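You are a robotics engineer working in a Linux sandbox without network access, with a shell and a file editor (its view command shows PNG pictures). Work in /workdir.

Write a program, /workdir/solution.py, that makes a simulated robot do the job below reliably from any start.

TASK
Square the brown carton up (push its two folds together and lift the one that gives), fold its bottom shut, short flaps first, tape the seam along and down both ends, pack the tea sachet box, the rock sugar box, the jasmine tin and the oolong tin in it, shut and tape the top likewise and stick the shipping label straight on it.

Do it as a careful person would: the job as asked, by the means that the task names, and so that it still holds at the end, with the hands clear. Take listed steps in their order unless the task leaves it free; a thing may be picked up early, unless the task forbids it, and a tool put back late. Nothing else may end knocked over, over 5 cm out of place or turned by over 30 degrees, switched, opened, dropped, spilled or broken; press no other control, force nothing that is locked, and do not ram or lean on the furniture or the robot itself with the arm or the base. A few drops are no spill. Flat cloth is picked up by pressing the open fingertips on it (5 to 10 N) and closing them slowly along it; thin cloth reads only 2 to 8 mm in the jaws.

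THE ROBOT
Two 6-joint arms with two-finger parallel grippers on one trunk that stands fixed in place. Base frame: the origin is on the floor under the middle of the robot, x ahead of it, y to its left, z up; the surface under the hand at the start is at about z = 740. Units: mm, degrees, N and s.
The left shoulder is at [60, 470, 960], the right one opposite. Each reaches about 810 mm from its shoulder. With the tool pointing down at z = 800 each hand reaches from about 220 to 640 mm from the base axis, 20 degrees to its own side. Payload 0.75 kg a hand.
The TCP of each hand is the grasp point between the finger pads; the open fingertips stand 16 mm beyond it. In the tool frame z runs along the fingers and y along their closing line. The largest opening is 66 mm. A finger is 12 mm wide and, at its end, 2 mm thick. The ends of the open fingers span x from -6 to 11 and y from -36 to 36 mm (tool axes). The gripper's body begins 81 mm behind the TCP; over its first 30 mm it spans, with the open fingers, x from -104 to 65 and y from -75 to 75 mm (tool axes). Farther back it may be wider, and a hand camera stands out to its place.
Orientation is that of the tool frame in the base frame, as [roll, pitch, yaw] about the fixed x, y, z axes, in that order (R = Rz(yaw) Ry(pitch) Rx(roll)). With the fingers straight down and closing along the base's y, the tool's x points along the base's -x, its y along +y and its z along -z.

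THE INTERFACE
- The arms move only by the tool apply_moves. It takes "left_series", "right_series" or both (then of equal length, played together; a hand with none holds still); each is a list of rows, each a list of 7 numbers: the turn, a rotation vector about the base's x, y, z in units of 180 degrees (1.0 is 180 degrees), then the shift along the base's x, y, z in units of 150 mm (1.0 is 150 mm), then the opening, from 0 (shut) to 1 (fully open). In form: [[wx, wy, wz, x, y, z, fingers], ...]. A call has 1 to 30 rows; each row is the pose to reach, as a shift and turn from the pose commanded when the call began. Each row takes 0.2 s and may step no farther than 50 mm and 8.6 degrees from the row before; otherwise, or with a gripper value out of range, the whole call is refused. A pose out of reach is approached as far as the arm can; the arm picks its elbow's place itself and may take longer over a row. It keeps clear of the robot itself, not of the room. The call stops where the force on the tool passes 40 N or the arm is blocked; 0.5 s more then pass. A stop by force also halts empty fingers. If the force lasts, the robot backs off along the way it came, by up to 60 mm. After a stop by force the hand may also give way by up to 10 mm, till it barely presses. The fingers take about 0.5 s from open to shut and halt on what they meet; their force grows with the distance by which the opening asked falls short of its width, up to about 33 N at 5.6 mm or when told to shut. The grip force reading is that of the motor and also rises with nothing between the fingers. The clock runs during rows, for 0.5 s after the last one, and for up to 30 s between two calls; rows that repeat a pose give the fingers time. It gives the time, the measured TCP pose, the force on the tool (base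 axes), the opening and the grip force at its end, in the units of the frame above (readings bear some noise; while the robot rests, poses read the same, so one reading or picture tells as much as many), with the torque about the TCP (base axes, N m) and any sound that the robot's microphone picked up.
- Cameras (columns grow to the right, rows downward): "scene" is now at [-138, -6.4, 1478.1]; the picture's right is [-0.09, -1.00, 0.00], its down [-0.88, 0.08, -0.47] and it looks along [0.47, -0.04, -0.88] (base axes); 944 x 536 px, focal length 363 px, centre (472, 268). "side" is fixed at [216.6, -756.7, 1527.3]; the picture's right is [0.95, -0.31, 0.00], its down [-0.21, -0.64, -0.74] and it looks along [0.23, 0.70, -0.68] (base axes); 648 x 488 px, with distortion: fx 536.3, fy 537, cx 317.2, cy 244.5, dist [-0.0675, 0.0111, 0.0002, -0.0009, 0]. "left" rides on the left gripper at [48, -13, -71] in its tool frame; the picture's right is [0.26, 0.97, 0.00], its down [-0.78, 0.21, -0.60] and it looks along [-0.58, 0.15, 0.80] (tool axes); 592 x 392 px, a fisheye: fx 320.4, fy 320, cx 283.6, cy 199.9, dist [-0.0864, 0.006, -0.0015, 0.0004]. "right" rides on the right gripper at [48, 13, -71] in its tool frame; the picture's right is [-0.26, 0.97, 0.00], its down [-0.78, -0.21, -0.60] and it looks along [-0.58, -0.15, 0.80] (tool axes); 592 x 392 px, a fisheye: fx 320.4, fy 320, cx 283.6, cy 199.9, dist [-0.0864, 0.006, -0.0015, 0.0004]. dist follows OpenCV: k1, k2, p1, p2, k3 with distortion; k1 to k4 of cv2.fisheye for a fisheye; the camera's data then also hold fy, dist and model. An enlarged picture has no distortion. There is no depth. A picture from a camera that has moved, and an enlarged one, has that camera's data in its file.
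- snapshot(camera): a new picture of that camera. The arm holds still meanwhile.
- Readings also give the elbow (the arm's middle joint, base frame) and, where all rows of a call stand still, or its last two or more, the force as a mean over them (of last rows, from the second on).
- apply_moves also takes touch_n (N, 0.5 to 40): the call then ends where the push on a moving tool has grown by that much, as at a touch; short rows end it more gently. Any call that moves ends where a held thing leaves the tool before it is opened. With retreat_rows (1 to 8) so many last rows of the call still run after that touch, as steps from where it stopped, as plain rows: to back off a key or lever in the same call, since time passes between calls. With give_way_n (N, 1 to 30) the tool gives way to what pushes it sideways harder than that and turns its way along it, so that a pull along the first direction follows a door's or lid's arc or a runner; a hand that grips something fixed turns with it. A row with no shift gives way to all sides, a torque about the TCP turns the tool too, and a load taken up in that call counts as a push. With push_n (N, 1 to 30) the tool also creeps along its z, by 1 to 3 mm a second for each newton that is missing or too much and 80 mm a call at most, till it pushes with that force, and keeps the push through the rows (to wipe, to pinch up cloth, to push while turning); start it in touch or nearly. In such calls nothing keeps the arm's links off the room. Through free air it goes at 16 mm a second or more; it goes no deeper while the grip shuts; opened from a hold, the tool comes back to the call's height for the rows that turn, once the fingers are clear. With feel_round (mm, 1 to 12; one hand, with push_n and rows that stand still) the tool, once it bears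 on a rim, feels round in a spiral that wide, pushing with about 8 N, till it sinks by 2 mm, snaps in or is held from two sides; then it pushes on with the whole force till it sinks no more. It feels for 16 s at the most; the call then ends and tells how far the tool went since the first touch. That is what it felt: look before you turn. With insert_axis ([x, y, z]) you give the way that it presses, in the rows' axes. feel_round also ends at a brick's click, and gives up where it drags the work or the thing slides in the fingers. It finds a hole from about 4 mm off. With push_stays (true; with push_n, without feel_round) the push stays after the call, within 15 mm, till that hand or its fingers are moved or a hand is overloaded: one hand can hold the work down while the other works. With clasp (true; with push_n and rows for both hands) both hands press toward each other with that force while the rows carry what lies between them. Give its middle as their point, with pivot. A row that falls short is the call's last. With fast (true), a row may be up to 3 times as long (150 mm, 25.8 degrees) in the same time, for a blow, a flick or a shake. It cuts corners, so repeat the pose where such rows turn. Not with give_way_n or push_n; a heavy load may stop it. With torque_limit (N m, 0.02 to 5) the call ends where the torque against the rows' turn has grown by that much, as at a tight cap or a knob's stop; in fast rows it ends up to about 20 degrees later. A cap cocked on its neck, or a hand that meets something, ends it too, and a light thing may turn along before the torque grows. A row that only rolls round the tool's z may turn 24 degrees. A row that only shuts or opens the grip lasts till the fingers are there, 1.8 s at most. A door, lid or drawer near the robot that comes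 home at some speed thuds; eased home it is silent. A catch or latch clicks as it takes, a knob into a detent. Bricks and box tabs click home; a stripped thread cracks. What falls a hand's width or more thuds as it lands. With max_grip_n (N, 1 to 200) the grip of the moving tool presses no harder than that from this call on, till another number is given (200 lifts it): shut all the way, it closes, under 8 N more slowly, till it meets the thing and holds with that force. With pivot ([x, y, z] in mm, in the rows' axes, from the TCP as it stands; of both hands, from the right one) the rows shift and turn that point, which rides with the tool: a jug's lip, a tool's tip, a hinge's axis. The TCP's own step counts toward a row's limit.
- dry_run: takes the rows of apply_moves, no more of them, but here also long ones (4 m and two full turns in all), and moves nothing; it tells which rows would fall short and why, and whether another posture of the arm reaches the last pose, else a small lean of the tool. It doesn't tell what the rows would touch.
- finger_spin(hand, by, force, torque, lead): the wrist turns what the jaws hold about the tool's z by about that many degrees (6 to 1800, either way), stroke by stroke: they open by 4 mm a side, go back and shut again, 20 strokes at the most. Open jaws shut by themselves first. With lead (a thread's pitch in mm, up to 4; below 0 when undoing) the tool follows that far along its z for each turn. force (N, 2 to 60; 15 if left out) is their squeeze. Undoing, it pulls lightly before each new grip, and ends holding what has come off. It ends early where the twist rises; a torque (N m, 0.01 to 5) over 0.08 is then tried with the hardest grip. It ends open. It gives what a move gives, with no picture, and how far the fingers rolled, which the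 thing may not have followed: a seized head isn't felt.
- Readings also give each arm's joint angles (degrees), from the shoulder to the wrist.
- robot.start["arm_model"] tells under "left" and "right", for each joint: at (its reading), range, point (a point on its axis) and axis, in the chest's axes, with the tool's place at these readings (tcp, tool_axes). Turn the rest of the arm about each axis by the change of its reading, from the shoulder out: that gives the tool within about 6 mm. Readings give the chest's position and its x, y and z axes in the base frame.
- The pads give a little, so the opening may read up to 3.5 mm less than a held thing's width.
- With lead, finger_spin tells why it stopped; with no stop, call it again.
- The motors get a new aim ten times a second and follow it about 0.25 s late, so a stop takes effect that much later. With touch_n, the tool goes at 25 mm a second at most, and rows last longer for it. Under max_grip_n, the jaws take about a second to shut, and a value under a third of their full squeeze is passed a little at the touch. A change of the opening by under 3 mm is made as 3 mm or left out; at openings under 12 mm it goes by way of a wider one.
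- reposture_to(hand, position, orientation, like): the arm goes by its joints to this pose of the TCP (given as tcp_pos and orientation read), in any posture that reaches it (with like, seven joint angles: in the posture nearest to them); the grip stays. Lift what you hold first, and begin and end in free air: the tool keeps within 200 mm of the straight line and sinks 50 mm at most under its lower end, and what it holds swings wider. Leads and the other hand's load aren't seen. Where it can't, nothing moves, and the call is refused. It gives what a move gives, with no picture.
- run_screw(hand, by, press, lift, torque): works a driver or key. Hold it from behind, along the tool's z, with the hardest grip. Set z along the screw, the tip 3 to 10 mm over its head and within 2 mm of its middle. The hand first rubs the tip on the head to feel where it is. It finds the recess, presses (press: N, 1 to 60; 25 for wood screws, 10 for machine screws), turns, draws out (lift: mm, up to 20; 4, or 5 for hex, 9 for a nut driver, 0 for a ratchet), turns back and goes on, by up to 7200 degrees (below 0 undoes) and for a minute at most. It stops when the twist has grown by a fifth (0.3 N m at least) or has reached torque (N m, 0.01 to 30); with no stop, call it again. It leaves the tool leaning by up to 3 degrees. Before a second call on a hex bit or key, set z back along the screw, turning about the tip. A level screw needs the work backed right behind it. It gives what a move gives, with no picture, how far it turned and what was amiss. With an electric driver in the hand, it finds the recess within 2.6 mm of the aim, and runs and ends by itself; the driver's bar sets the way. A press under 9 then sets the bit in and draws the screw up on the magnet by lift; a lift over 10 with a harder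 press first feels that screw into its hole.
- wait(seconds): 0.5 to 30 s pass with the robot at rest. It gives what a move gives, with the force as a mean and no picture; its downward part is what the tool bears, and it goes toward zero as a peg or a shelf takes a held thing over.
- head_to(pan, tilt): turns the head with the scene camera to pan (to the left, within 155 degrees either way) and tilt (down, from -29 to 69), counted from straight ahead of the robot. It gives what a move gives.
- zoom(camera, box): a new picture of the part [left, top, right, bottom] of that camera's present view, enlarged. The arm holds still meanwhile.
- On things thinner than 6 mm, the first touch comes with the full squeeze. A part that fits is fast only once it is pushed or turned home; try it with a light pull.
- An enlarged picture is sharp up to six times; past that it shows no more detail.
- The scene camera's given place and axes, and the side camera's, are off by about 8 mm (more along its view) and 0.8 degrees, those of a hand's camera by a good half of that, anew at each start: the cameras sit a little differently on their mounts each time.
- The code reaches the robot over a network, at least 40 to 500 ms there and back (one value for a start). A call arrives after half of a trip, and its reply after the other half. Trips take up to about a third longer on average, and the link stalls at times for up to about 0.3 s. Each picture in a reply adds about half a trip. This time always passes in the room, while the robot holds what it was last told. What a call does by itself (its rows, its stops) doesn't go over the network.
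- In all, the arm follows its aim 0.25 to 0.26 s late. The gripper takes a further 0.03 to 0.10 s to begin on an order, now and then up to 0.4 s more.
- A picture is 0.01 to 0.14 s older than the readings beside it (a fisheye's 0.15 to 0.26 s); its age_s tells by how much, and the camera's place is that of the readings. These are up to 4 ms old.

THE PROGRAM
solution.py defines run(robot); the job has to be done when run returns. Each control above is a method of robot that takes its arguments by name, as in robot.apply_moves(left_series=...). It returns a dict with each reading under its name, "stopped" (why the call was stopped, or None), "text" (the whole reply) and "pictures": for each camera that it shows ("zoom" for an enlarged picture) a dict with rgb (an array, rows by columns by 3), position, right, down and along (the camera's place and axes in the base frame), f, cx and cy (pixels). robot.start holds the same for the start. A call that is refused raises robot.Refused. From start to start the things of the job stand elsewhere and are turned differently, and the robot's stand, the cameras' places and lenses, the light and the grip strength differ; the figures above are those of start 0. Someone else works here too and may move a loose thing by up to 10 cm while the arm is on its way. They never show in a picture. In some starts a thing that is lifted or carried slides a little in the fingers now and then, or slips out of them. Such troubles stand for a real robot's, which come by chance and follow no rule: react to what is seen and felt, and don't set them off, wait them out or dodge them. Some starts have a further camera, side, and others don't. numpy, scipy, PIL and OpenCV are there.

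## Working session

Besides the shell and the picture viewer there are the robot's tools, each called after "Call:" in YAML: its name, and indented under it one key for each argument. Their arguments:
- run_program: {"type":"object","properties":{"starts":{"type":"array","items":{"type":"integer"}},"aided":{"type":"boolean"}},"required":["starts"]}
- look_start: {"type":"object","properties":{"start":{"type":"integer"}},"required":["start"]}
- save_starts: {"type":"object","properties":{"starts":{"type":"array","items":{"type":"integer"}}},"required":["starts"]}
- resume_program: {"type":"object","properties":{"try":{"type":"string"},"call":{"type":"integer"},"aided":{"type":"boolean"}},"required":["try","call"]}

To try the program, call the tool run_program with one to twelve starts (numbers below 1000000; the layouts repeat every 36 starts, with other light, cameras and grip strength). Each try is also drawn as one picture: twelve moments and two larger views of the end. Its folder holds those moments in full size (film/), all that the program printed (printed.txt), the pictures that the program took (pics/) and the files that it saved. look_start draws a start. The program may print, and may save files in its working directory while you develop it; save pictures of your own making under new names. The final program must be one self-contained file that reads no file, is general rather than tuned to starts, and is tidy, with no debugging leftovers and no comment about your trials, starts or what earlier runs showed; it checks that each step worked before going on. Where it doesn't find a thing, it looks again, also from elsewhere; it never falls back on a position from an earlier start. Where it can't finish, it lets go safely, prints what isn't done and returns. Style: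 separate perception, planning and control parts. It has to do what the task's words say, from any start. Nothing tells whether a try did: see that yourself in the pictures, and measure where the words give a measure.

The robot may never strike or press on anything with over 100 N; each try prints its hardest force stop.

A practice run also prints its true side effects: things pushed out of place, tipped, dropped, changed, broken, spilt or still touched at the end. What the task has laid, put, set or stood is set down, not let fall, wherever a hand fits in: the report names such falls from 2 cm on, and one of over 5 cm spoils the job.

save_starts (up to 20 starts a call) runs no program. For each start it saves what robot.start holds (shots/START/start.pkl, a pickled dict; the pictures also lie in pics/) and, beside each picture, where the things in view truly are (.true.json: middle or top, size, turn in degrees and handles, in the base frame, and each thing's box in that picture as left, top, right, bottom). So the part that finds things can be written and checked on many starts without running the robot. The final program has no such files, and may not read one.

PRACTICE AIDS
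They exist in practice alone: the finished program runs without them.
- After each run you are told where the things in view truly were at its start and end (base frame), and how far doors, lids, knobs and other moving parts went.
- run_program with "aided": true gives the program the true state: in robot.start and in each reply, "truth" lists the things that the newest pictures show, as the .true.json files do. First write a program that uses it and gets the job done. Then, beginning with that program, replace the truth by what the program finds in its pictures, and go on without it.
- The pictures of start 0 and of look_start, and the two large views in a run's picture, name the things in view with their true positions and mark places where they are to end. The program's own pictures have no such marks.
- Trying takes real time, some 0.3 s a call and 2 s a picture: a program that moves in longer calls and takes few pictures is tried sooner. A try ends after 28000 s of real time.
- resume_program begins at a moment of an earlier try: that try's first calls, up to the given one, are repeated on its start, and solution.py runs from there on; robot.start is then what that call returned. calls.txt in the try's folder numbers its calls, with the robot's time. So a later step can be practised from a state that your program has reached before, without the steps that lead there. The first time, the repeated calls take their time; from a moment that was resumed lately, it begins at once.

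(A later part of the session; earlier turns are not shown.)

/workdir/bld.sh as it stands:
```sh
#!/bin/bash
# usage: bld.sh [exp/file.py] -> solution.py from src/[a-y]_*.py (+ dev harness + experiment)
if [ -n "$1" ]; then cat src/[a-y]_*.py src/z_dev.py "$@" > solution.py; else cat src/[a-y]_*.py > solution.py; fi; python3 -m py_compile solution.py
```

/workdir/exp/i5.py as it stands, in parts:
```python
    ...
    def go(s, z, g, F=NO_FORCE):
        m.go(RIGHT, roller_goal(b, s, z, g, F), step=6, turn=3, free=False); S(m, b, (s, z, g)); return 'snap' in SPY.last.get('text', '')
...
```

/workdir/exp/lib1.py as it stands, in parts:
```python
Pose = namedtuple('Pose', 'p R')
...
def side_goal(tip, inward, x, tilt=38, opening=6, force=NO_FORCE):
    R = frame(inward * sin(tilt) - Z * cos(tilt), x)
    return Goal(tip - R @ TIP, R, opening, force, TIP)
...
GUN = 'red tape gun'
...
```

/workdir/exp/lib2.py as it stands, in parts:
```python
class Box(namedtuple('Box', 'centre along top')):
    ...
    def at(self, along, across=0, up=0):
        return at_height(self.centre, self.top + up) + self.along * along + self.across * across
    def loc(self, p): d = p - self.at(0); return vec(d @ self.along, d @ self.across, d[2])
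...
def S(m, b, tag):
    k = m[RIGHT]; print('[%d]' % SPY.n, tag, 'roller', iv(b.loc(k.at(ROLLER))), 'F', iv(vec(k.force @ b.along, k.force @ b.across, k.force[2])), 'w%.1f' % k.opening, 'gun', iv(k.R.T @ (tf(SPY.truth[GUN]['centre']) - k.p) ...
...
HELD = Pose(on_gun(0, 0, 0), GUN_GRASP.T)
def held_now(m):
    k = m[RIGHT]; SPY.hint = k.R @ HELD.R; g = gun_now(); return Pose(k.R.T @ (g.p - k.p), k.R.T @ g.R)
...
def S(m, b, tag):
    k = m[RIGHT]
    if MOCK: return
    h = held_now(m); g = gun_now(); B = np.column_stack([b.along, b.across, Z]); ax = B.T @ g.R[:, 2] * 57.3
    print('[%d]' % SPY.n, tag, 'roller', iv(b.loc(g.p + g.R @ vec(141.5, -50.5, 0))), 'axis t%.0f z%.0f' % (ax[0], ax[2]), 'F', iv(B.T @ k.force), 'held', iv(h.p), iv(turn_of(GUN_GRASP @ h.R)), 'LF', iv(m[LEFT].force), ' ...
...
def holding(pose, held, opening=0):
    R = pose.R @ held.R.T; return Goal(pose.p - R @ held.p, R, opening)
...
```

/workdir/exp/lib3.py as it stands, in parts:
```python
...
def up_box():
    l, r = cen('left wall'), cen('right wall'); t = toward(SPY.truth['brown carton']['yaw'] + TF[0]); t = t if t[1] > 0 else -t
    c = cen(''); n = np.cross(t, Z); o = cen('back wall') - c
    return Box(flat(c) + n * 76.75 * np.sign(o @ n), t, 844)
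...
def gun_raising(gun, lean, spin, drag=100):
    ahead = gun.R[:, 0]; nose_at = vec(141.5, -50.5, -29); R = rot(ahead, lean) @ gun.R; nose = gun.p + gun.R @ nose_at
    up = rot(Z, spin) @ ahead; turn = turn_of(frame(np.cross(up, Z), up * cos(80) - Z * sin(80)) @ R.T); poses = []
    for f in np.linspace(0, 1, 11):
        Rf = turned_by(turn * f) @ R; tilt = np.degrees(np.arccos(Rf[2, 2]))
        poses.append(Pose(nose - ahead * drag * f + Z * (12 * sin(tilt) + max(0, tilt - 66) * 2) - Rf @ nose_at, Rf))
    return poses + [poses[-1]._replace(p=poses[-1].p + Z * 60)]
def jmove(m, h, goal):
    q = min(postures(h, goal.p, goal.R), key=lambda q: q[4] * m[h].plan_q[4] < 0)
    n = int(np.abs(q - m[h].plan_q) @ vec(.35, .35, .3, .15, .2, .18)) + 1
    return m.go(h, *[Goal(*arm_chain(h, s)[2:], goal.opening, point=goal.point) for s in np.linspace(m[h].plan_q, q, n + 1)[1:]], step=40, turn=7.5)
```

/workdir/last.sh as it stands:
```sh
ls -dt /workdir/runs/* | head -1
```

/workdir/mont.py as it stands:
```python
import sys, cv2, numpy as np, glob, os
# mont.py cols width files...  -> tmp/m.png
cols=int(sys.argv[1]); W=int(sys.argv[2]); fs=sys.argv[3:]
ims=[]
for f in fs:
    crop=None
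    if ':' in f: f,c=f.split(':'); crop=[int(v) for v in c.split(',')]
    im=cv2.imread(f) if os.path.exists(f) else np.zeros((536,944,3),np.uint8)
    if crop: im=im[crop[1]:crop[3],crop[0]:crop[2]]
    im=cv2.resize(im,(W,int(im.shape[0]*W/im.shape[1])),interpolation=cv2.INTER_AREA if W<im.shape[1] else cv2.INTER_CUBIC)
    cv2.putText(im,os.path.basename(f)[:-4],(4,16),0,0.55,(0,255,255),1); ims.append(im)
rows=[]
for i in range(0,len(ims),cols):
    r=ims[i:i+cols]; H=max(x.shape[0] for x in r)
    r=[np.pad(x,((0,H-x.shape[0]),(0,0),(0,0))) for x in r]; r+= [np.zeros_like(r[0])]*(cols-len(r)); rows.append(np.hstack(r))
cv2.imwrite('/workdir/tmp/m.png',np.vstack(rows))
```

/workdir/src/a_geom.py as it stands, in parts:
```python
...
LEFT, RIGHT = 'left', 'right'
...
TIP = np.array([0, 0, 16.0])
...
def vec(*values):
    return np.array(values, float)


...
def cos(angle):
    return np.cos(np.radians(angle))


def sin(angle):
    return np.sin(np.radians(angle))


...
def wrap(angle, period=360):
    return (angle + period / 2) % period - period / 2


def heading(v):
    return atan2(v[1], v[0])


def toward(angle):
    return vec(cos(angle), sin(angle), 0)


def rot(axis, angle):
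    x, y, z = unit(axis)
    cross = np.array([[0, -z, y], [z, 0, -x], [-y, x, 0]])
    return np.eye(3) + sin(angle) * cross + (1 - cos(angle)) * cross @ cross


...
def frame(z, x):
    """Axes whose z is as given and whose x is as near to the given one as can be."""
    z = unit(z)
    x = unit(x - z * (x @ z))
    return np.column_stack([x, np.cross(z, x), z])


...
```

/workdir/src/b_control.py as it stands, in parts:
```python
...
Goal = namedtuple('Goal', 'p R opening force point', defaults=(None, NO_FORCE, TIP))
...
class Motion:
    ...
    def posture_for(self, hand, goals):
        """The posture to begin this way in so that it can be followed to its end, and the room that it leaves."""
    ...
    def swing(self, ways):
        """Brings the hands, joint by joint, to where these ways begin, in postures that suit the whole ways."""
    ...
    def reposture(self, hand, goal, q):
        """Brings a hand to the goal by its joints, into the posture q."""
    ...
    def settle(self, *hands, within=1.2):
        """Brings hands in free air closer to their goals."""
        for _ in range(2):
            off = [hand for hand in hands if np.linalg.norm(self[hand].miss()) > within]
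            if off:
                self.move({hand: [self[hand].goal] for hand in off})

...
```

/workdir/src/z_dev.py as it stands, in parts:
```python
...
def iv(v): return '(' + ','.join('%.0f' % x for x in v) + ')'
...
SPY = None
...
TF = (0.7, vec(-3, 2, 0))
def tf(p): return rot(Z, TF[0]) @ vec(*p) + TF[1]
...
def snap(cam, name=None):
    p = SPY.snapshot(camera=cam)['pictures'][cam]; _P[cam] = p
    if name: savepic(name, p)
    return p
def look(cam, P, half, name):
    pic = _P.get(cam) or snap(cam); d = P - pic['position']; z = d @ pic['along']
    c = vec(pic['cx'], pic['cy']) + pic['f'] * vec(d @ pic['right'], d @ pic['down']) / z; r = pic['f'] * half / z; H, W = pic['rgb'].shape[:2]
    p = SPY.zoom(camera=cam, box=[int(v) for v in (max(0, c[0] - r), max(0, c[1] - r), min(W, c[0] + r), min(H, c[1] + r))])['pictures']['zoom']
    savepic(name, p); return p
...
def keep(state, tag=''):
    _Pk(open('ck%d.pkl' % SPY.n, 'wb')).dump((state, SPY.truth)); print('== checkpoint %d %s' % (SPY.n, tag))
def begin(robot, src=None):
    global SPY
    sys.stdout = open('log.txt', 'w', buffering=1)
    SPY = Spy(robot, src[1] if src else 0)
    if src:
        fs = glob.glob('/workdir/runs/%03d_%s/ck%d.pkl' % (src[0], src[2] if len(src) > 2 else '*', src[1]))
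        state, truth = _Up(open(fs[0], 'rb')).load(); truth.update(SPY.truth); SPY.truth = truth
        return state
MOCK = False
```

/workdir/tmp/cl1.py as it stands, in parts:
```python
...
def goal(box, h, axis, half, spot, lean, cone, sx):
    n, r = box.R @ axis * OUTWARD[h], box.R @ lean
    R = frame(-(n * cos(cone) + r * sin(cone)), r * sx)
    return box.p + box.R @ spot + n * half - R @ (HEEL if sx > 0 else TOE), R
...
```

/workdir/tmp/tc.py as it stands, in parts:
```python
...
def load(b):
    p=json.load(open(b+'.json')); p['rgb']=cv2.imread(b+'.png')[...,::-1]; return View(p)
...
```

```bash
cd /workdir && for f in f1 f3 f5 f7 h2 h6 i1 i2 i3 i4; do echo "#### $f"; cat exp/$f.py; done
```

```text
#### f1
def press_goal(hand, tip, u, tilt, point=TOE, force=NO_FORCE):
    s = OUTWARD[hand]
    R = rot(np.cross(u, Z), -s * tilt) @ frame(-Z, s * u)
    return Goal(tip - R @ point, R, 6.6, force, point)
def W(): return 180 - SPY.truth['brown carton back wall']['now']
def folds():
    c = vec(*SPY.truth['brown carton back wall']['pivot']); d = vec(*SPY.truth['brown carton left wall']['pivot']); u = unit(flat(d - c))
    return at_height(c + u * 370, TABLE), at_height(c, TABLE), u
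def run(robot):
    begin(robot); m = Motion(SPY)
    SPY.head_to(pan=0, tilt=52); snap('scene')
    a, c, u = folds(); ends = {LEFT: a, RIGHT: c}
    m.move({h: [press_goal(h, ends[h] + u * OUTWARD[h] * 14 + Z * 40, u, 18)] for h in HANDS})
    m.move({h: [m.shifted(h, -Z * 25)] for h in HANDS}); rep(m, 'low')
    zt = {}
    for h in HANDS:
        m.feel(h, -Z, 25); zt[h] = m[h].at(TOE)[2]; rep(m, 'touch', [h], 0)
    print(zt)
    def dz(): return '%.1f %.1f' % tuple(m[h].at(TOE)[2] - zt[h] for h in HANDS)
    for hr in (6.5, 7.5, 5.5, 6.5):
        a, c, u = folds(); tip = {LEFT: at_height(a + u * 10, zt[LEFT]), RIGHT: at_height(c - u * 10, zt[RIGHT] + hr)}
        down = {LEFT: -Z * 4, RIGHT: NO_FORCE}
        m.move({h: [press_goal(h, tip[h] + Z * 12, u, 18)] for h in HANDS}); print('up', dz())
        m.move({h: [press_goal(h, tip[h], u, 18, force=down[h])] for h in HANDS}, step=4, free=False); print('level', dz())
        for k in range(4):
            m.move({h: [m.shifted(h, -u * OUTWARD[h] * 4)] for h in HANDS}, free=False); print(' meet', dz(), '%.1f' % ((m[LEFT].at(TOE) - m[RIGHT].at(TOE)) @ u))
        tip = {h: tip[h] + u * (u @ (m[h].at(TOE) - tip[h])) for h in HANDS}
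        for F in (10, 20, 28):
            m.move({h: [press_goal(h, tip[h], u, 18, force=-u * OUTWARD[h] * F + down[h])] for h in HANDS}, free=False); rep(m, '%d %s' % (F, dz()), a=0)
        B = tip[RIGHT] + u * 150
        def arc(th): return B + 150 * (-u * cos(th) + Z * sin(th))
        m.go(RIGHT, press_goal(RIGHT, arc(16), u, 18, force=u * 26), step=6, free=False); rep(m, 'lift', a=0); print(W(), (m[LEFT].at(TOE) - m[RIGHT].at(TOE)) @ u)
        if W() > 6: break
        m.move({RIGHT: [press_goal(RIGHT, arc(2), u, 18, force=u * 10)], LEFT: [m[LEFT].goal._replace(force=-u * 10)]}, step=8, free=False)
        m.move({h: [press_goal(h, tip[h] + u * OUTWARD[h] * 12 + Z * 3, u, 18)] for h in HANDS})
    else: return
    keep(m)
    H0 = m[LEFT].at(HEEL) + Z * 2
    for th, shift, tl, F in ((24, 0, 18, 20), (32, 10, 18, 13), (45, 30, 22, 10), (58, 50, 34, 9), (70, 55, 42, 7), (80, 55, 42, 6)):
        d = unit(u * 370 - (arc(th) - tip[RIGHT]))
        m.move({LEFT: [press_goal(LEFT, H0 - u * (shift + 12 * (cos(18) - cos(tl))), u, tl, HEEL, -u * F * (d @ u) - Z)],
                RIGHT: [press_goal(RIGHT, arc(th) - u * shift, u, 18, force=d * F)]}, step=8, free=False); rep(m, '%d W%d' % (th, W()), a=0)
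    m.go(RIGHT, press_goal(RIGHT, arc(90) - u * 55, u, 18, force=-Z * 11 + u * 2), step=8, free=False); rep(m, 90)
    m.go(LEFT, m.shifted(LEFT, u * 50 + Z * 5, force=NO_FORCE), step=6); m.shift(LEFT, Z * 150 + u * 20); rep(m, 'left off')
    if W() < 60: return
    for th in (105, 120, 135, 147):
        n = unit(B - arc(th))
        m.go(RIGHT, press_goal(RIGHT, arc(th) - u * 55, u, 18, force=n * 7 - Z * 4), step=8, free=False); rep(m, '%d W%d' % (th, W()), [RIGHT], 0)
    for th in (130, 115, 100, 85):
        m.go(RIGHT, press_goal(RIGHT, arc(th) - u * 55 + Z * (147 - th) * 0.15, u, 18), step=8, free=False); rep(m, '%d W%d' % (th, W()), [RIGHT], 0)
    m.shift(RIGHT, Z * 60); snap('scene', 's1'); rep(m, 'end'); keep(m)
#### f3
def run(robot):
    m = begin(robot, (38, 77)); snap('scene')
    m.go(LEFT, m.shifted(LEFT, Z * 80), Goal(vec(300, 250, 1020), DOWN, 50))
    R = rot(X, 25) @ DOWN; R = frame(R[:, 2], -Y)
    m.go(RIGHT, Goal(vec(376, -290, 985), R, 60), Goal(vec(376, -275, 790), R, 60)); m.go(RIGHT, Goal(vec(376, -275, 770), R, 60), Goal(vec(376, -165, 770), R, 60), step=12)
    m.go(RIGHT, Goal(vec(376, -200, 790), R, 60), Goal(vec(376, -220, 1000), R, 60)); snap('scene'); rep(m, 'shoved')
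    box = tube()
    end = bottom_up(vec(290, 0, 0), 90)
    a = Pose(vec(377, -30, 830), box.R)
    pinch_carry(m, box, [[Pose(box.p + Z * 12, box.R), a], rolled(a, end, 78, 126), [Pose(end.p - Z * 1, end.R)]], a=44, yp=20, d=22)
    snap('side', 'a0'); m.move({h: [m.shifted(h, Y * OUTWARD[h] * 120)] for h in HANDS}); park(m); snap('scene', 'a1'); rep(m, 'parked'); show(); keep(m)
#### f5
def run(robot):
    m = begin(robot, (45, 97)); snap('scene')
    c, t, n = standing(); H = 913
    def G(i, z, F=NO_FORCE): return short_goals(c, t, n, H, i, z, F)
    m.move(ways([G(-45, 110), G(-35, 55)])); rep(m, 'pre')
    m.move(ways([G(0, 55), G(25, 50), G(42, 30), G(42, 5)]), step=8, free=False); rep(m, 'shut')
    for i, z in ((40, -15), (36, -30), (34, -42), (30, -52)):
        m.move(ways([G(i, z)]), step=8, free=False); rep(m, '%d %d' % (i, z))
    snap('side', 'a0')
    m.move(ways([G(38, -10), G(40, 40)]), step=12); rep(m, 'up', ())
    SPY.wait(seconds=5); rep(m, 'wait', ())
    for T in (3, 10, 20):
        m.move(ways([G(42, 5), G(36, -30), G(30, -52)]), step=8, free=False); SPY.wait(seconds=T); rep(m, 'held %d' % T)
        m.move(ways([G(38, -10), G(40, 40)]), step=12); rep(m, 'up', ())
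        SPY.wait(seconds=10); rep(m, 'wait', ())
    keep(m)
#### f7
def run(robot):
    m = begin(robot, (49, 132)); snap('scene')
    c, t, n = standing(); H = 913
    def G(i, z, F=NO_FORCE): return short_goals(c, t, n, H, i, z, F, out=8)
    m.move(ways([G(10, 150), G(34, 40)])); rep(m, 'pre')
    for k in range(2):
        m.move(ways([G(36, 0), G(32, -25), G(24, -36), G(14, -38)]), step=8, free=False); rep(m, 'deep')
        m.move(ways([G(36, -20), G(40, 20)]), step=12); rep(m, 'up', ())
    m.move(ways([G(30, 130)])); snap('scene')
    c, t, n = standing(); H = 917
    def G(th, r=58, tilt=38, off=0): return {h: side_goal(c + n * OUTWARD[h] * (77 - r * sin(th) + off * cos(th)) + Z * (H + r * cos(th) + off * sin(th)), -n * OUTWARD[h], t, tilt) for h in HANDS}
    m.move({h: [m.shifted(h, n * OUTWARD[h] * 90)] for h in HANDS})
    m.move(ways([raised(G(0, off=40), 50), G(0, off=25)])); rep(m, 'pre')
    for th in (15, 30, 45, 60, 75, 90, 100):
        m.move(ways([G(th, off=4)]), step=8, free=False); rep(m, '%d' % th)
        if np.linalg.norm(m[LEFT].miss() - m[RIGHT].miss()) > 40: return
    snap('side', 'a1'); keep(m)
#### h2
def run(robot):
    global HELD
    m, gun = begin(robot, (59, 179)); snap('scene')
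    b = true_box(919); t, n = b.along, b.across
    if not MOCK: HELD = held_now(m)
    roll(m, b, -135, -60, 140); roll(m, b, -127, -60, 140); roll(m, b, -125.5, -60, 140, t * 4)
    for z in (-50, -40, -20, -3): roll(m, b, -125.5, z, 140, t * 4)
    roll(m, b, -125, 10, 130); roll(m, b, -120, 19, 110); roll(m, b, -106, 18, 90)
    if not MOCK: HELD = held_now(m)
    roll(m, b, -106, 12, 90, -Z * 7)
    for s in (-90, -65, -40): roll(m, b, s, 12, 90, -Z * 8, 8)
    m.go(LEFT, m.shifted(LEFT, Z * 45, force=NO_FORCE), step=10)
    def hold(z, F=0): return side_goal(b.at(-10, 55, z), -n, t, 38, 6, -Z * F)
    m.go(LEFT, m.shifted(LEFT, n * 110 + Z * 10)); m.go(LEFT, hold(40)); m.go(LEFT, hold(2), hold(0, 12), step=8, free=False); rep(m, 'left holds', [LEFT])
    for s in (-15, 15, 50, 80, 105): roll(m, b, s, 12, 70 if s < 100 else 65, -Z * 8, 8)
    snap('scene', 'a0'); keep((m, gun, b, HELD))
    roll(m, b, 114, 17, 55); roll(m, b, 130, 14, 42); roll(m, b, 131, 0, 32); roll(m, b, 125.5, -8, 30, -t * 3)
    for z in (-30, -55, -78): roll(m, b, 125.5, z, 30, -t * 3, tag='all')
    snap('scene', 'a1'); keep((m, gun, b, HELD))
    for g in (40, 48, 54, 60): roll(m, b, 125.5, -78, g, -t * 3, tag='all')
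    snap('scene', 'a2'); keep((m, gun, b, HELD))
#### h6
def run(robot):
    global HELD
    m, gun, b, HELD = begin(robot, (64, 204)); snap('scene'); t, n = b.along, b.across
    if not MOCK: HELD = held_now(m)
    m[RIGHT].trim = m[RIGHT].trim[0] + t * -8, m[RIGHT].trim[1]
    def go(s, z, g, F=NO_FORCE):
        m.go(RIGHT, roller_goal(b, s, z, g, F), step=6, turn=3, free=False); S(m, b, (s, z, g)); return 'snap' in SPY.last.get('text', '')
    roll(m, b, 116, 14, 50); roll(m, b, 128, 10, 35); roll(m, b, 129, 0, 15); roll(m, b, 125.5, -3, 10, -t * 6)
    for z in (-20, -40, -55): go(125.5, z, 10, -t * 6)
    look('scene', b.at(125, 0, 0), 70, 'a0')
    for g in (35, 50, 56, 62):
        if go(125.5, -55, g, -t * 5): break
    go(150, -45, 45); m.go(RIGHT, roller_goal(b, 170, 60, 60)); m.go(RIGHT, roller_goal(b, 100, 80, 70)._replace(p=roller_goal(b, 100, 80, 70).p - n * 170)); S(m, b, 'away')
    m.go(LEFT, m.shifted(LEFT, Z * 80, force=NO_FORCE), step=10)
    snap('scene'); look('scene', b.at(113, 0, -30), 90, 'a1'); keep((m, gun, b, HELD))
    for e, r in [(e, r) for e in ((-180, 80, 90), (-165, 80, 110), (-150, 80, 120)) for r in range(0, 360, 20)]:
        g = cam_goal(LEFT, b.at(*e), b.at(-113, 0, -30), r)
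        if m.reaches({LEFT: [g]}) and g.p[2] > 950: m.go(LEFT, g); SPY.wait(seconds=0.5); snap('left', 'a2'); print(e, r, g.p); break
#### i1
def run(robot):
    m = begin(robot, (69, 254)); snap('scene')
    m.go(RIGHT, Goal(vec(330, -280, 1020), m[RIGHT].goal.R, 60))
    for name, c in (('tea sachet box', vec(300, 530, 0)), ('rock sugar box', vec(560, 400, 0)), ('jasmine tin', vec(440, 520, 0))):
        x = nearest_way(item(name)[1], toward(150)); pick(m, name, x, 6); put(m, name, c, -X, 6); snap('scene'); print(SPY.truth[name])
    m.go(LEFT, Goal(vec(330, 330, 1020), DOWN, 60)); snap('scene', 'a0'); keep(m)
    b = true_box(919)
    G, A, carry = flip(m, b)
    whole = [G(A[0], 60, 0, 150), G(A[0], 25), G(A[0])] + carry + [G(A[-1], 25), G(A[-1], 60, 0, 150)]
    m.swing(ways(whole)); rep(m, 'pre')
    m.move(ways([G(A[0], 25, 0, 20), G(A[0], 20)])); m.settle(*HANDS); rep(m, 'low')
    m.move(ways([G(A[0], 0), G(A[0], 0, 8)]), step=5, free=False); rep(m, 'clasp'); snap('scene', 'a1')
    for k in range(0, 20, 5):
        m.move(ways(carry[k:k + 5]), step=14, turn=5, free=False); rep(m, 'carry %d' % k)
        if k == 5: snap('scene', 'a2')
    m.move(ways([G(A[-1], 0), G(A[-1], 25)]), step=6); rep(m, 'let go')
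    m.move(ways([G(A[-1], 60, 0, 150)])); m.swing({h: [Goal(vec(330, 330 * OUTWARD[h], 1020), DOWN, 60)] for h in HANDS}); snap('scene', 'a3'); rep(m, 'end'); keep(m)
#### i2
def run(robot):
    m = begin(robot, (70, 309)); snap('scene')
    b = up_box(); print(b)
    turn_box(m, RIGHT, b.centre, b.along, vec(335, 0, 0), 40, 844)
    m.shift(RIGHT, -Y * 150 + Z * 30); snap('scene'); b = up_box() if not MOCK else Box(vec(335, 0, 0), toward(140), 844); print(b)
    def G(*a): return splay_goals(b, *a)
    m.move(ways([G(110, 130), G(60, 105)])); m.move(ways([G(60, 55)]), step=12); rep(m, 'in')
    for th in (35, 60, 80, 100):
        m.move(ways([G(75 + 55 * sin(th), 55 * cos(th))]), step=8, free=False); rep(m, 'splay %d' % th)
    m.move(ways([G(122, 10), G(100, 50), G(95, 110)]), step=12); rep(m, 'up', ())
    m.swing({h: [Goal(vec(330, 330 * OUTWARD[h], 1020), DOWN, 60)] for h in HANDS}); snap('scene', 'a0'); rep(m, 'end'); keep(m)
#### i3
def run(robot):
    m = begin(robot, (71, 328)); snap('scene')
    b = up_box(); m.swing({RIGHT: [hold_goal(b, 130, 50), hold_goal(b, 54, 50)]}); m.go(RIGHT, hold_goal(b, 54, 50), step=12)
    m.go(RIGHT, hold_goal(b, 54, 12), hold_goal(b, 54, 0), hold_goal(b, 54, 0), free=False); rep(m, 'pinch', [RIGHT])
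    m.go(RIGHT, hold_goal(Box(vec(335, 35, 0), toward(140), 844), 54, 0), step=8, free=False); snap('scene'); rep(m, 'dragged', [RIGHT])
    for name, s, d, sx, lean in (('tea sachet box', -26, 0, -1, 6), ('rock sugar box', 26, 0, -1, 6), ('jasmine tin', -5, -31, -1, -6), ('oolong tin', 5, 31, 1, -6)):
        b = up_box(); x = nearest_way(item(name)[1], toward(190)) if 'box' in name else toward(200 if sx < 0 else 110)
        pick(m, name, x, lean); m.shift(LEFT, Z * 60); m.go(LEFT, m[LEFT].goal._replace(p=vec(420, 300, 870)))
        put(m, name, b.at(s, d), b.across * sx, lean, 748, 965, entry=b.at(28, 25))
        if 'box' in name: shove(m, b, np.sign(s), -20, 48 if 'tea' in name else 53)
        else: m.go(LEFT, m.shifted(LEFT, Z * 50), m[LEFT].goal._replace(p=b.at(25, 20, 100)))
        m.go(LEFT, Goal(vec(330, 250, 970), m[LEFT].goal.R, 66), Goal(vec(330, 330, 920), m[LEFT].goal.R, 66)); snap('scene', 'a_' + name[:3]); rep(m, 'out', ()); where(up_box())
    keep(m)
#### i4
def run(robot):
    m = begin(robot, (73, 400)); snap('scene')
    b = Box(vec(338, 0, 0), toward(140), 844)
    m.go(RIGHT, hold_goal(b, 54, 0), step=8, free=False); m.go(RIGHT, hold_goal(b, 54, 20), hold_goal(b, 54, 45), hold_goal(b, 120, 45)); snap('scene'); rep(m, 'dragged', [RIGHT])
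    if not MOCK: b = up_box()
    def G(i, z, F=NO_FORCE): return short_goals(b.centre, b.along, b.across, 840, i, z, F, out=8)
    m.swing(ways([G(-45, 120), G(-35, 55), G(42, 5)])); m.move(ways([G(-35, 55)])); rep(m, 'pre')
    m.move(ways([G(0, 55), G(25, 50), G(42, 30), G(42, 5), G(40, -16)]), step=8, free=False); rep(m, 'shut')
    m.move(ways([G(40, 40), G(20, 110)]), step=14); rep(m, 'up', ())
    m.go(LEFT, m.shifted(LEFT, b.across * 130)); m.swing({LEFT: [raised({0: flap_goal(b, LEFT, -48, 45)}, 80)[0], flap_goal(b, LEFT, -48, 30), flap_goal(b, LEFT, 90)]}); m.go(LEFT, flap_goal(b, LEFT, -48, 32))
    m.go(RIGHT, rail_goal(b, 150), rail_goal(b, 110)); m.settle(RIGHT); snap('scene'); rep(m, 'over', [RIGHT]); print(m[RIGHT].q)
    if not MOCK: b = up_box()
    for z, F in ((50, 0), (25, 3), (5, 8), (-1, 12)): m.go(RIGHT, rail_goal(b, z, F), step=8, free=False); rep(m, 'rail %d' % z, [RIGHT])
    snap('scene', 'a0'); print(m[RIGHT].q)
    for th in (-48, -25, 0, 25, 50): m.go(LEFT, flap_goal(b, LEFT, th), step=10, free=False); rep(m, 'far %d' % th, [LEFT])
    snap('scene', 'a1')
    m.go(RIGHT, rail_goal(b, 15, 0, 5), rail_goal(b, 50, 0, 35), rail_goal(b, 70, 0, 110), step=10); rep(m, 'rail off', [RIGHT])
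    m.go(LEFT, flap_goal(b, LEFT, 70), flap_goal(b, LEFT, 90, 4, F=10), step=10, free=False); rep(m, 'far shut', [LEFT]); snap('scene', 'a2'); keep((m, b))
    def N(th, off=4, **k): return flap_goal(b, RIGHT, th, off, tilt=42, skew=28, **k)
    m.go(RIGHT, raised({0: N(-48, 60)}, 90)[0], N(-48, 35)); rep(m, 'near pre', [RIGHT]); print(m[RIGHT].q)
    for th in (-48, -25, 0, 25, 50, 70): m.go(RIGHT, N(th), step=10, free=False); rep(m, 'near %d' % th, [RIGHT])
    m.go(RIGHT, N(90, F=10), step=10, free=False); rep(m, 'near shut'); snap('scene', 'a3')
    m.move({LEFT: [flap_goal(b, LEFT, th, o) for th, o in ((70, 4), (45, 8), (20, 20), (20, 60))], RIGHT: [N(th, o) for th, o in ((70, 4), (45, 8), (20, 20), (20, 60))]}, step=10)
    snap('scene', 'a4'); rep(m, 'off'); keep((m, b))
```

```bash
cd /workdir
python3 - <<'EOF'
import json,glob
for s in (31,0,5):
    seen={}
    for f in glob.glob(f'/workdir/shots/{s}/pics/*.true.json'):
        for t in json.load(open(f))['things']:
            if any(k in t['name'] for k in ('label','feeder','gun')): seen[t['name']]=t
    for t in seen.values(): print(s,t)
EOF
ls runs/075_start31 runs/075_start31/film | head -60; python3 mont.py 2 700 runs/075_start31/a1.png runs/075_start31/film/$(ls runs/075_start31/film | tail -1)
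```

```text
31 {'name': 'shipping label', 'centre': [653.0, -323.0, 815.0], 'size': [76.0, 114.0, 0.0], 'yaw': -103.0, 'tilt': 0, 'foot_top_z': [814.0, 816.0]}
31 {'name': 'red tape gun', 'centre': [429.0, -392.0, 769.0], 'size': [307.0, 125.0, 58.0], 'yaw': -9.0, 'tilt': 0, 'foot_top_z': [740.0, 798.0], 'handles': [[334.0, -395.0, 769.0]], 'box': [-36, 91, -24, 127]}
0 {'name': 'shipping label', 'centre': [585.0, -450.0, 815.0], 'size': [76.0, 114.0, 0.0], 'yaw': -90.0, 'tilt': 0, 'foot_top_z': [814.0, 816.0]}
5 {'name': 'shipping label', 'centre': [535.0, -300.0, 815.0], 'size': [76.0, 114.0, 0.0], 'yaw': -90.0, 'tilt': 0, 'foot_top_z': [814.0, 816.0]}
runs/075_start31:
a0.json
a0.png
a1.json
a1.png
calls.txt
ck505.pkl
film
film.png
log.txt
pics
printed.txt
r0.json
r0.png
solution.py

runs/075_start31/film:
00_794s.png
01_838s.png
02_883s.png
03_888s.png
04_891s.png
05_914s.png
06_923s.png
07_929s.png
08_979s.png
09_981s.png
10_1020s.png
11_1026s.png
```

View /workdir/tmp/m.png

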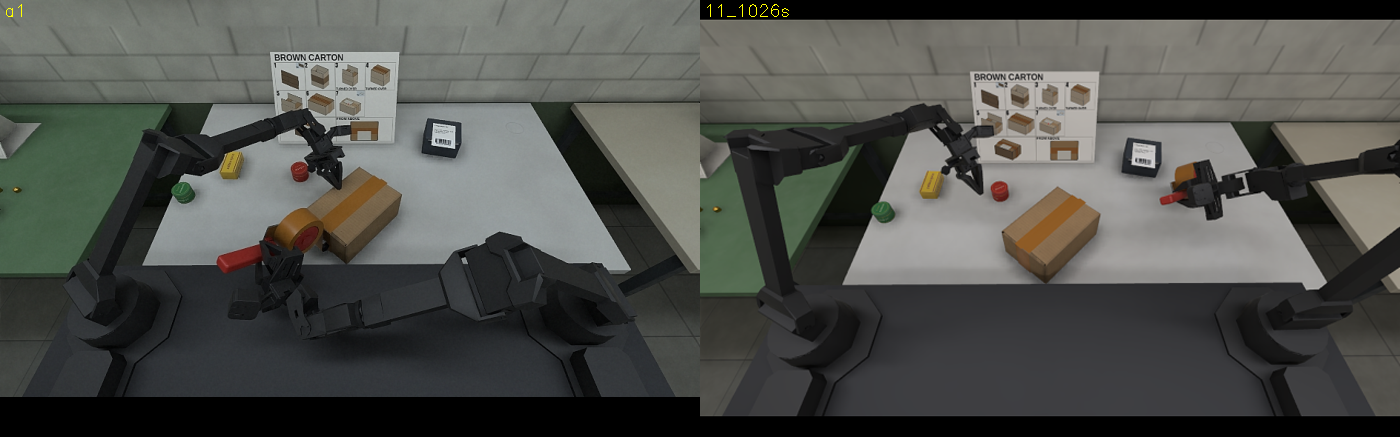

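```bash
cd /workdir && cat > exp/j1.py <<'EOF'
def label_goal(tip, ahead, pitch, o, roll=1):
    z = ahead * cos(pitch) - Z * sin(pitch); R = frame(z, np.cross(Z, ahead) * roll)
    return Goal(tip - R @ TIP, R, o)
def lab(m, tag):
    T = SPY.truth['shipping label']; print('[%d]' % SPY.n, tag, 'tip', iv(m[RIGHT].at(TIP)), 'w%.1f' % m[RIGHT].opening, 'F', iv(m[RIGHT].force), 'label', iv(tf(T['centre'])), T['size'], 'y%.0f t%.0f' % (T['yaw'], T['tilt']), T['foot_top_z'], '' if 'shipping label' in SPY.fresh else 'STALE')
def run(robot):
    global HELD
    m, b, gun, HELD = begin(robot, (75, 505)); snap('scene')
    if not MOCK: HELD = held_now(m)
    best = None
    for yaw in (0, 10, -10, 20, -20):
        for lean in (10, 15):
            for spin in (-45, -25, -65):
                g = Pose(gun.p, rot(Z, yaw) @ gun.R); P = [holding(p, HELD) for p in gun_raising(g, lean, spin, 0)][::-1]
                try: q, room = m.posture_for(RIGHT, P)
                except Unreachable: continue
                if q[4] * m[RIGHT].q[4] > 0 and (best is None or min(room, 8) > best[0]): best = min(room, 8), P, (yaw, lean, spin)
    print(best[0], best[2]); P = best[1]
    jmove(m, RIGHT, P[0]); m.settle(RIGHT); snap('scene'); S(m, b, 'over')
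    for k in (1, 4, 8): m.go(RIGHT, *P[k:k + (3 if k == 1 else 4)], step=15, free=False); S(m, b, 'down')
    g = m[RIGHT].goal._replace(opening=50); m.go(RIGHT, g._replace(opening=30), g, g, g._replace(p=g.p - g.R[:, 2] * 200), step=20)
    T = SPY.truth['shipping label']; c = tf(T['centre']); a = toward(T['yaw'] + 90 + TF[0]); edge = c - a * 57
    b = up_box()._replace(top=846) if not MOCK else b
    opts = []
    for roll in (1, -1):
        W = [label_goal(edge - a * 40 + Z * 120, a, 28, 30, roll), label_goal(edge + a * 16, a, 28, 30, roll), label_goal(edge + Z * 120, a, 28, 30, roll), label_goal(b.at(-40, -39, 100), b.along, 28, 0, roll), label_goal(b.at(-40, -39, 0), b.along, 28, 0, roll)]
        try: q, room = m.posture_for(RIGHT, W); opts.append((room, roll, q)); print(roll, q, room)
        except Unreachable as e: print(roll, e)
    room, roll, q = max(opts, key=lambda o: o[0])
    def L(s, z, o): return label_goal(edge + a * s + Z * z, a, 28, o, roll)
    m.reposture(RIGHT, L(-40, 150, 30), q); m.go(RIGHT, L(-40, 60, 30), L(-25, 3, 30)); m.settle(RIGHT); snap('scene', 'a0'); snap('right', 'r0'); lab(m, 'pre'); print(SPY.truth[GUN])
    keep((m, b, edge, a, roll))
    m.go(RIGHT, L(17, -3, 30), step=10); m.settle(RIGHT); snap('right', 'r1'); lab(m, 'in')
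    m.go(RIGHT, L(17, -3, 12), L(17, -3, 0), L(17, -3, 0), free=False); snap('right', 'r2'); lab(m, 'shut')
    m.go(RIGHT, L(10, 15, 0), step=6, free=False); snap('right', 'r3'); lab(m, 'up1')
    m.go(RIGHT, L(0, 60, 0), step=8, free=False); snap('right', 'r4'); lab(m, 'up2')
    m.go(RIGHT, L(-20, 130, 0), step=10, free=False); snap('right', 'r5'); snap('scene'); lab(m, 'up3'); look('scene', m[RIGHT].at(TIP) + a * 40, 110, 'a1')
    keep((m, b, edge, a, roll))
EOF
./bld.sh exp/lib1.py exp/lib2.py exp/lib3.py exp/j1.py && OMP_NUM_THREADS=1 python3 mock.py 31
```

```text
8 (0, 10, -45)Traceback (most recent call last):
  File "/workdir/mock.py", line 40, in <module>
    G['MOCK'] = True; r = Robot(); G['run'](r); print('mock ok: calls', r.calls, 'rows', r.rows)
                                   ~~~~~~~~^^^
  File "solution.py", line 918, in run
    g = m[RIGHT].goal._replace(opening=50); m.go(RIGHT, g._replace(opening=30), g, g, g._replace(p=g.p - g.R[:, 2] * 200), step=20)
                                            ~~~~^^^^^^^^^^^^^^^^^^^^^^^^^^^^^^^^^^^^^^^^^^^^^^^^^^^^^^^^^^^^^^^^^^^^^^^^^^^^^^^^^^^
  File "solution.py", line 393, in go
    return self.move({hand: list(goals)}, **options)
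           ~~~~~~~~~^^^^^^^^^^^^^^^^^^^^^^^^^^^^^^^^
  File "/workdir/mock.py", line 33, in move
    r = mv(self, ways, *a, **{**k, 'free': False})
  File "solution.py", line 314, in move
    plans = {hand: self[hand].plan(goals) for hand, goals in self.cut(ways, step, turn).items()}
                                                             ~~~~~~~~^^^^^^^^^^^^^^^^^^
  File "solution.py", line 297, in cut
    raise Unreachable(f'the {list(ways)[stuck[0]]} arm cannot reach {np.round(b.p)}')
<run_path>.Unreachable: the right arm cannot reach [ 329. -395.  857.]
```

```bash
cd /workdir && sed -i 's/g._replace(p=g.p - g.R\[:, 2\] \* 200), step=20)/g._replace(p=g.p + Z * 75), step=20)/' exp/j1.py && ./bld.sh exp/lib1.py exp/lib2.py exp/lib3.py exp/j1.py && OMP_NUM_THREADS=1 python3 mock.py 31 2>&1 | tail -12
```

```text
                                            ~~~~^^^^^^^^^^^^^^^^^^^^^^^^^^^^^^^^^^^^^^^^^^^^^^^^^^^^^^^^^^^^^^^^^^^^^^^^^^
  File "solution.py", line 393, in go
    return self.move({hand: list(goals)}, **options)
           ~~~~~~~~~^^^^^^^^^^^^^^^^^^^^^^^^^^^^^^^^
  File "/workdir/mock.py", line 33, in move
    r = mv(self, ways, *a, **{**k, 'free': False})
  File "solution.py", line 314, in move
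    plans = {hand: self[hand].plan(goals) for hand, goals in self.cut(ways, step, turn).items()}
                                                             ~~~~~~~~^^^^^^^^^^^^^^^^^^
  File "solution.py", line 297, in cut
    raise Unreachable(f'the {list(ways)[stuck[0]]} arm cannot reach {np.round(b.p)}')
<run_path>.Unreachable: the right arm cannot reach [ 350. -384.  843.]
```

```bash
cd /workdir && sed -i 's/for lean in (10, 15):/for lean in (16,):/' exp/j1.py && ./bld.sh exp/lib1.py exp/lib2.py exp/lib3.py exp/j1.py && OMP_NUM_THREADS=1 python3 mock.py 31 2>&1 | tail -12
```

```text
1 [ 34.9  18.  111.4  88.4 -40.4  29. ] 11.836253940941731
-1 [  34.9   18.   111.4   88.4  -40.4 -151. ] 11.836253940941731
[520] pre tip (574,-296,818) w30.0 F (1,2,-5) label (654,-313,815) [76.0, 114.0, 0.0] y-103 t0 [814.0, 816.0] STALE
{'name': 'red tape gun', 'centre': [279.0, 62.0, 1115.0], 'size': [307.0, 125.0, 58.0], 'yaw': -43.0, 'tilt': 91, 'foot_top_z': [950.0, 1281.0], 'handles': [[247.0, 93.0, 1199.0]]}
== checkpoint 520 
[522] in tip (615,-304,812) w30.0 F (1,2,-5) label (654,-313,815) [76.0, 114.0, 0.0] y-103 t0 [814.0, 816.0] STALE
[524] shut tip (615,-304,812) w0.0 F (1,2,-5) label (654,-313,815) [76.0, 114.0, 0.0] y-103 t0 [814.0, 816.0] STALE
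[526] up1 tip (608,-303,830) w0.0 F (1,2,-5) label (654,-313,815) [76.0, 114.0, 0.0] y-103 t0 [814.0, 816.0] STALE
[528] up2 tip (598,-301,875) w0.0 F (1,2,-5) label (654,-313,815) [76.0, 114.0, 0.0] y-103 t0 [814.0, 816.0] STALE
[531] up3 tip (579,-297,945) w0.0 F (1,2,-5) label (654,-313,815) [76.0, 114.0, 0.0] y-103 t0 [814.0, 816.0] STALE
== checkpoint 531 
mock ok: calls 26 rows 185
```

Call:
resume_program:
  try: "075_start31"
  call: 505
  aided: true

```text
start 31: the program ran to its end; ended at 1052 s after 31 calls; force stops 0; side effects: parcel label is still touched; picture: runs/076_start31/film.png
truly, at the start (base frame, mm): brown carton middle [386.0, -51.0, 742.0], turned -97.0 degrees; tea sachet box middle [402.0, 186.0, 761.0], turned 145.0 degrees; brown carton inside top [342.0, -46.0, 818.0], turned -97.0 degrees; rock sugar box middle [474.0, 331.0, 758.0], turned 97.0 degrees; jasmine tin middle [388.0, 337.0, 761.0], turned 116.0 degrees; oolong tin middle [539.0, 159.0, 761.0], turned 124.0 degrees; shipping label middle [653.0, -323.0, 815.0], turned -103.0 degrees; brown carton back bottom flap middle [280.0, -189.0, 751.0], turned to 0.0 degrees (shut 90.0, open 0.0); brown carton back wall middle [368.0, -200.0, 751.0], turned to 178.0 degrees (shut 90.0, open 0.0); brown carton front bottom flap middle [298.0, -40.0, 742.0], turned to 0.0 degrees (shut 90.0, open 0.0); brown carton left bottom flap middle [306.0, -6.0, 748.0], turned to 0.0 degrees (shut 90.0, open 0.0); brown carton left wall middle [390.0, -16.0, 748.0], turned to 2.0 degrees (shut 90.0, open 0.0); brown carton back top flap middle [456.0, -211.0, 751.0], turned to 0.0 degrees (shut 90.0, open 0.0); brown carton front top flap middle [474.0,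 -62.0, 742.0], turned to 0.0 degrees (shut 90.0, open 0.0); brown carton left top flap middle [475.0, -26.0, 748.0], turned to 0.0 degrees (shut 90.0, open 0.0); red tape gun middle [429.0, -392.0, 769.0], turned -9.0 degrees
truly, at the end (base frame, mm): brown carton middle [402.0, 47.0, 792.0], turned -43.0 degrees; rock sugar box middle [573.0, 390.0, 758.0], turned 178.0 degrees; jasmine tin middle [453.0, 513.0, 761.0], turned 179.0 degrees; oolong tin middle [539.0, 159.0, 761.0], turned 124.0 degrees; shipping label middle [604.0, -312.0, 916.0], turned -103.0 degrees; brown carton front top flap middle [376.0, 19.0, 843.0], turned to 90.3 degrees (shut 90.0, open 0.0); brown carton left top flap middle [298.0, 41.0, 839.0], turned to 90.0 degrees (shut 90.0, open 0.0); label feeder middle [679.0, -329.0, 777.0], turned -103.0 degrees; brown carton left wall middle [270.0, 66.0, 792.0], turned to 88.2 degrees (shut 90.0, open 0.0); brown carton back top flap middle [326.0, -40.0, 843.0], turned to 90.0 degrees (shut 90.0, open 0.0); red tape gun middle [401.0, -397.0, 769.0], turned -21.0 degrees; brown carton right top flap middle [404.0, -62.0, 839.0], turned to 90.0 degrees (shut 90.0, open 0.0); brown carton back wall middle [300.0, -68.0, 792.0], turned to 91.8 degrees (shut 90.0, open 0.0); leaflet middle [787.0, 43.0, 873.0], turned -90.0 degrees
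truly, parts that move: brown carton back bottom flap turns from 90 (shut) to 0 (open) degrees: 0 at the start, 0 to 0 on the way, 0 at the end; brown carton back wall turns from 90 (shut) to 0 (open) degrees: 178 at the start, 91.7 to 178 on the way, 91.8 at the end; brown carton front bottom flap turns from 90 (shut) to 0 (open) degrees: 0 at the start, 0 to 90.1 on the way, 90.1 at the end; brown carton left bottom flap turns from 90 (shut) to 0 (open) degrees: 0 at the start, 0 to 0 on the way, 0 at the end; brown carton left wall turns from 90 (shut) to 0 (open) degrees: 2 at the start, 2 to 88.3 on the way, 88.2 at the end; brown carton back top flap turns from 90 (shut) to 0 (open) degrees: 0 at the start, 0 to 90.3 on the way, 90 at the end; brown carton front top flap turns from 90 (shut) to 0 (open) degrees: 0 at the start, 0 to 90.3 on the way, 90.3 at the end; brown carton left top flap turns from 90 (shut) to 0 (open) degrees: 0 at the start, 0 to 90 on the way, 90 at the end
```

```bash
cd /workdir && d=$(./last.sh) && cat $d/log.txt && python3 mont.py 4 420 $d/a0.png $d/r0.png $d/r1.png $d/r2.png $d/r3.png $d/r4.png $d/r5.png $d/a1.png
```

```text
8 (0, 16, -45)
[514] over roller (-436,-272,11) axis t26 z3 F (-1,-1,-1) held (64,-16,-5) (3,5,-1) LF (2,-1,0)  
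[515] down roller (-448,-278,-61) axis t8 z13 F (3,-1,-3) held (64,-15,-3) (0,5,-1) LF (1,-2,-0)  
[516] down roller (-462,-256,-85) axis t-15 z37 F (0,-1,-2) held (64,-15,5) (-2,10,-1) LF (1,-0,-1)  
[517] down roller (-462,-234,-75) axis t-7 z56 F (-0,1,-1) held (62,-16,7) (-3,12,-1) LF (1,-1,-1)  
1 [ 34.9  18.  111.4  88.4 -40.4  29. ] 10.932031076642758
-1 [  34.9   18.   111.4   88.4  -40.4 -151. ] 10.932031076642758
[522] pre tip (574,-295,819) w29.9 F (-2,-1,1) label (654,-313,815) [76.0, 114.0, 0.0] y-103 t0 [814.0, 816.0] 
{'name': 'red tape gun', 'centre': [401.0, -397.0, 769.0], 'size': [307.0, 125.0, 58.0], 'yaw': -21.0, 'tilt': 0, 'foot_top_z': [740.0, 798.0], 'handles': [[308.0, -380.0, 769.0]]}
== checkpoint 522 
[526] in tip (616,-304,816) w29.9 F (0,-1,-2) label (654,-313,815) [76.0, 114.0, 0.0] y-103 t0 [814.0, 816.0] 
[528] shut tip (617,-304,821) w1.6 F (-10,-3,15) label (655,-314,821) [76.0, 114.0, 0.0] y-103 t0 [815.0, 826.0] 
[530] up1 tip (608,-302,830) w0.2 F (3,2,-3) label (645,-312,826) [76.0, 114.0, 0.0] y-103 t5 [815.0, 837.0] 
[532] up2 tip (598,-300,875) w0.0 F (4,2,-3) label (626,-307,848) [76.0, 114.0, 0.0] y-103 t39 [815.0, 882.0] 
[535] up3 tip (578,-296,944) w0.2 F (3,2,-1) label (605,-303,916) [76.0, 114.0, 0.0] y-103 t41 [881.0, 952.0] 
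== checkpoint 536 
```

View /workdir/tmp/m.png

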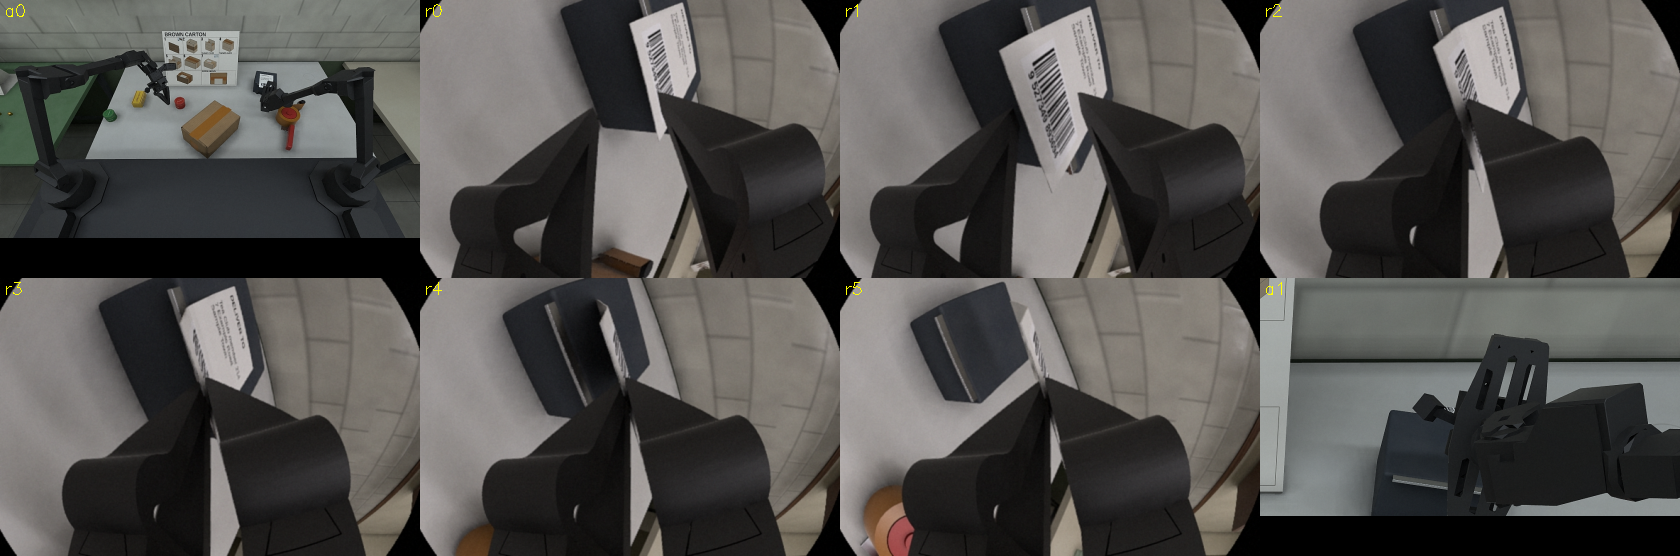

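```bash
cd /workdir && cat > exp/j2.py <<'EOF'
def label_goal(tip, ahead, pitch, o, roll=1):
    z = ahead * cos(pitch) - Z * sin(pitch); R = frame(z, np.cross(Z, ahead) * roll)
    return Goal(tip - R @ TIP, R, o)
def lab(m, b, tag):
    T = SPY.truth['shipping label']; print('[%d]' % SPY.n, tag, 'tip', iv(b.loc(m[RIGHT].at(TIP))), 'w%.1f' % m[RIGHT].opening, 'F', iv(m[RIGHT].force), 'L', iv(b.loc(m[LEFT].at(TIP))), iv(m[LEFT].force), 'label', iv(b.loc(tf(T['centre']))), 'y%.0f t%.0f' % (wrap(T['yaw'] + 90 - heading(b.along), 180), T['tilt']), T['foot_top_z'], '' if 'shipping label' in SPY.fresh else 'STALE')
def run(robot):
    m, b, edge, a, roll = begin(robot, (76, 536)); snap('scene'); look('scene', vec(770, -60, 800), 110, 'lf')
    if not MOCK: b = up_box()._replace(top=846)
    D = -36
    def L(s, z, o=0, pitch=24): return label_goal(b.at(s, D, z), b.along, pitch, o, roll)
    def P(s, d, z, F=0): return side_goal(b.at(s, D + d, z), -b.along, b.across, 20, 14, -Z * F)
    m.swing({RIGHT: [L(-21, 130), L(-21, 60), L(-40, 2)]}); m.go(RIGHT, L(-21, 75)); m.settle(RIGHT); snap('scene', 'a0'); lab(m, b, 'over')
    for s, z in ((-21, 56), (-27, 42), (-33, 28), (-38, 14), (-40, 4)):
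        m.go(RIGHT, L(s, z), step=6, free=False); snap('scene'); lab(m, b, 'down')
    look('scene', b.at(0, D), 100, 'a1'); keep((m, b, edge, a, roll))
    m.swing({LEFT: [P(40, 0, 100), P(40, 0, 0), P(-45, 0, 0)]}); m.go(LEFT, P(40, 0, 30)); m.settle(LEFT); m.go(LEFT, P(40, 0, 2), P(40, 0, 0, 6), step=6, free=False); lab(m, b, 'pressed')
    m.go(LEFT, P(15, 0, 0, 6), P(-10, 0, 0, 6), step=8, free=False); snap('scene'); lab(m, b, 'wiped')
    m.go(RIGHT, L(-40, 8, 10), L(-40, 8, 10), free=False); snap('right', 'r0'); lab(m, b, 'open')
    m.go(RIGHT, L(-55, 8, 10), L(-75, 12, 10), step=5, free=False); snap('right', 'r1'); lab(m, b, 'back')
    m.go(RIGHT, L(-130, 60, 10)); snap('scene'); lab(m, b, 'away'); look('scene', b.at(0, D), 100, 'a2')
    m.go(LEFT, P(-30, 0, 0, 6), P(-52, 0, 0, 6), P(-52, 0, 15), step=8, free=False); lab(m, b, 'wiped')
    m.go(LEFT, P(-40, 0, 80), P(60, 120, 140)); snap('scene'); lab(m, b, 'end'); look('scene', b.at(0, D), 130, 'a3'); keep((m, b))
EOF
./bld.sh exp/lib1.py exp/lib2.py exp/lib3.py exp/j2.py && OMP_NUM_THREADS=1 python3 mock.py 31 2>&1 | tail -4
```

```text
[566] wiped tip (-130,-36,60) w10.0 F (3,2,-1) L (-52,-36,15) (-0,-1,-0) label (-393,-48,70) y29 t41 [881.0, 952.0] STALE
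[568] end tip (-130,-36,60) w10.0 F (3,2,-1) L (60,84,140) (-0,-1,-0) label (-393,-48,70) y29 t41 [881.0, 952.0] STALE
== checkpoint 568 
mock ok: calls 32 rows 187
```

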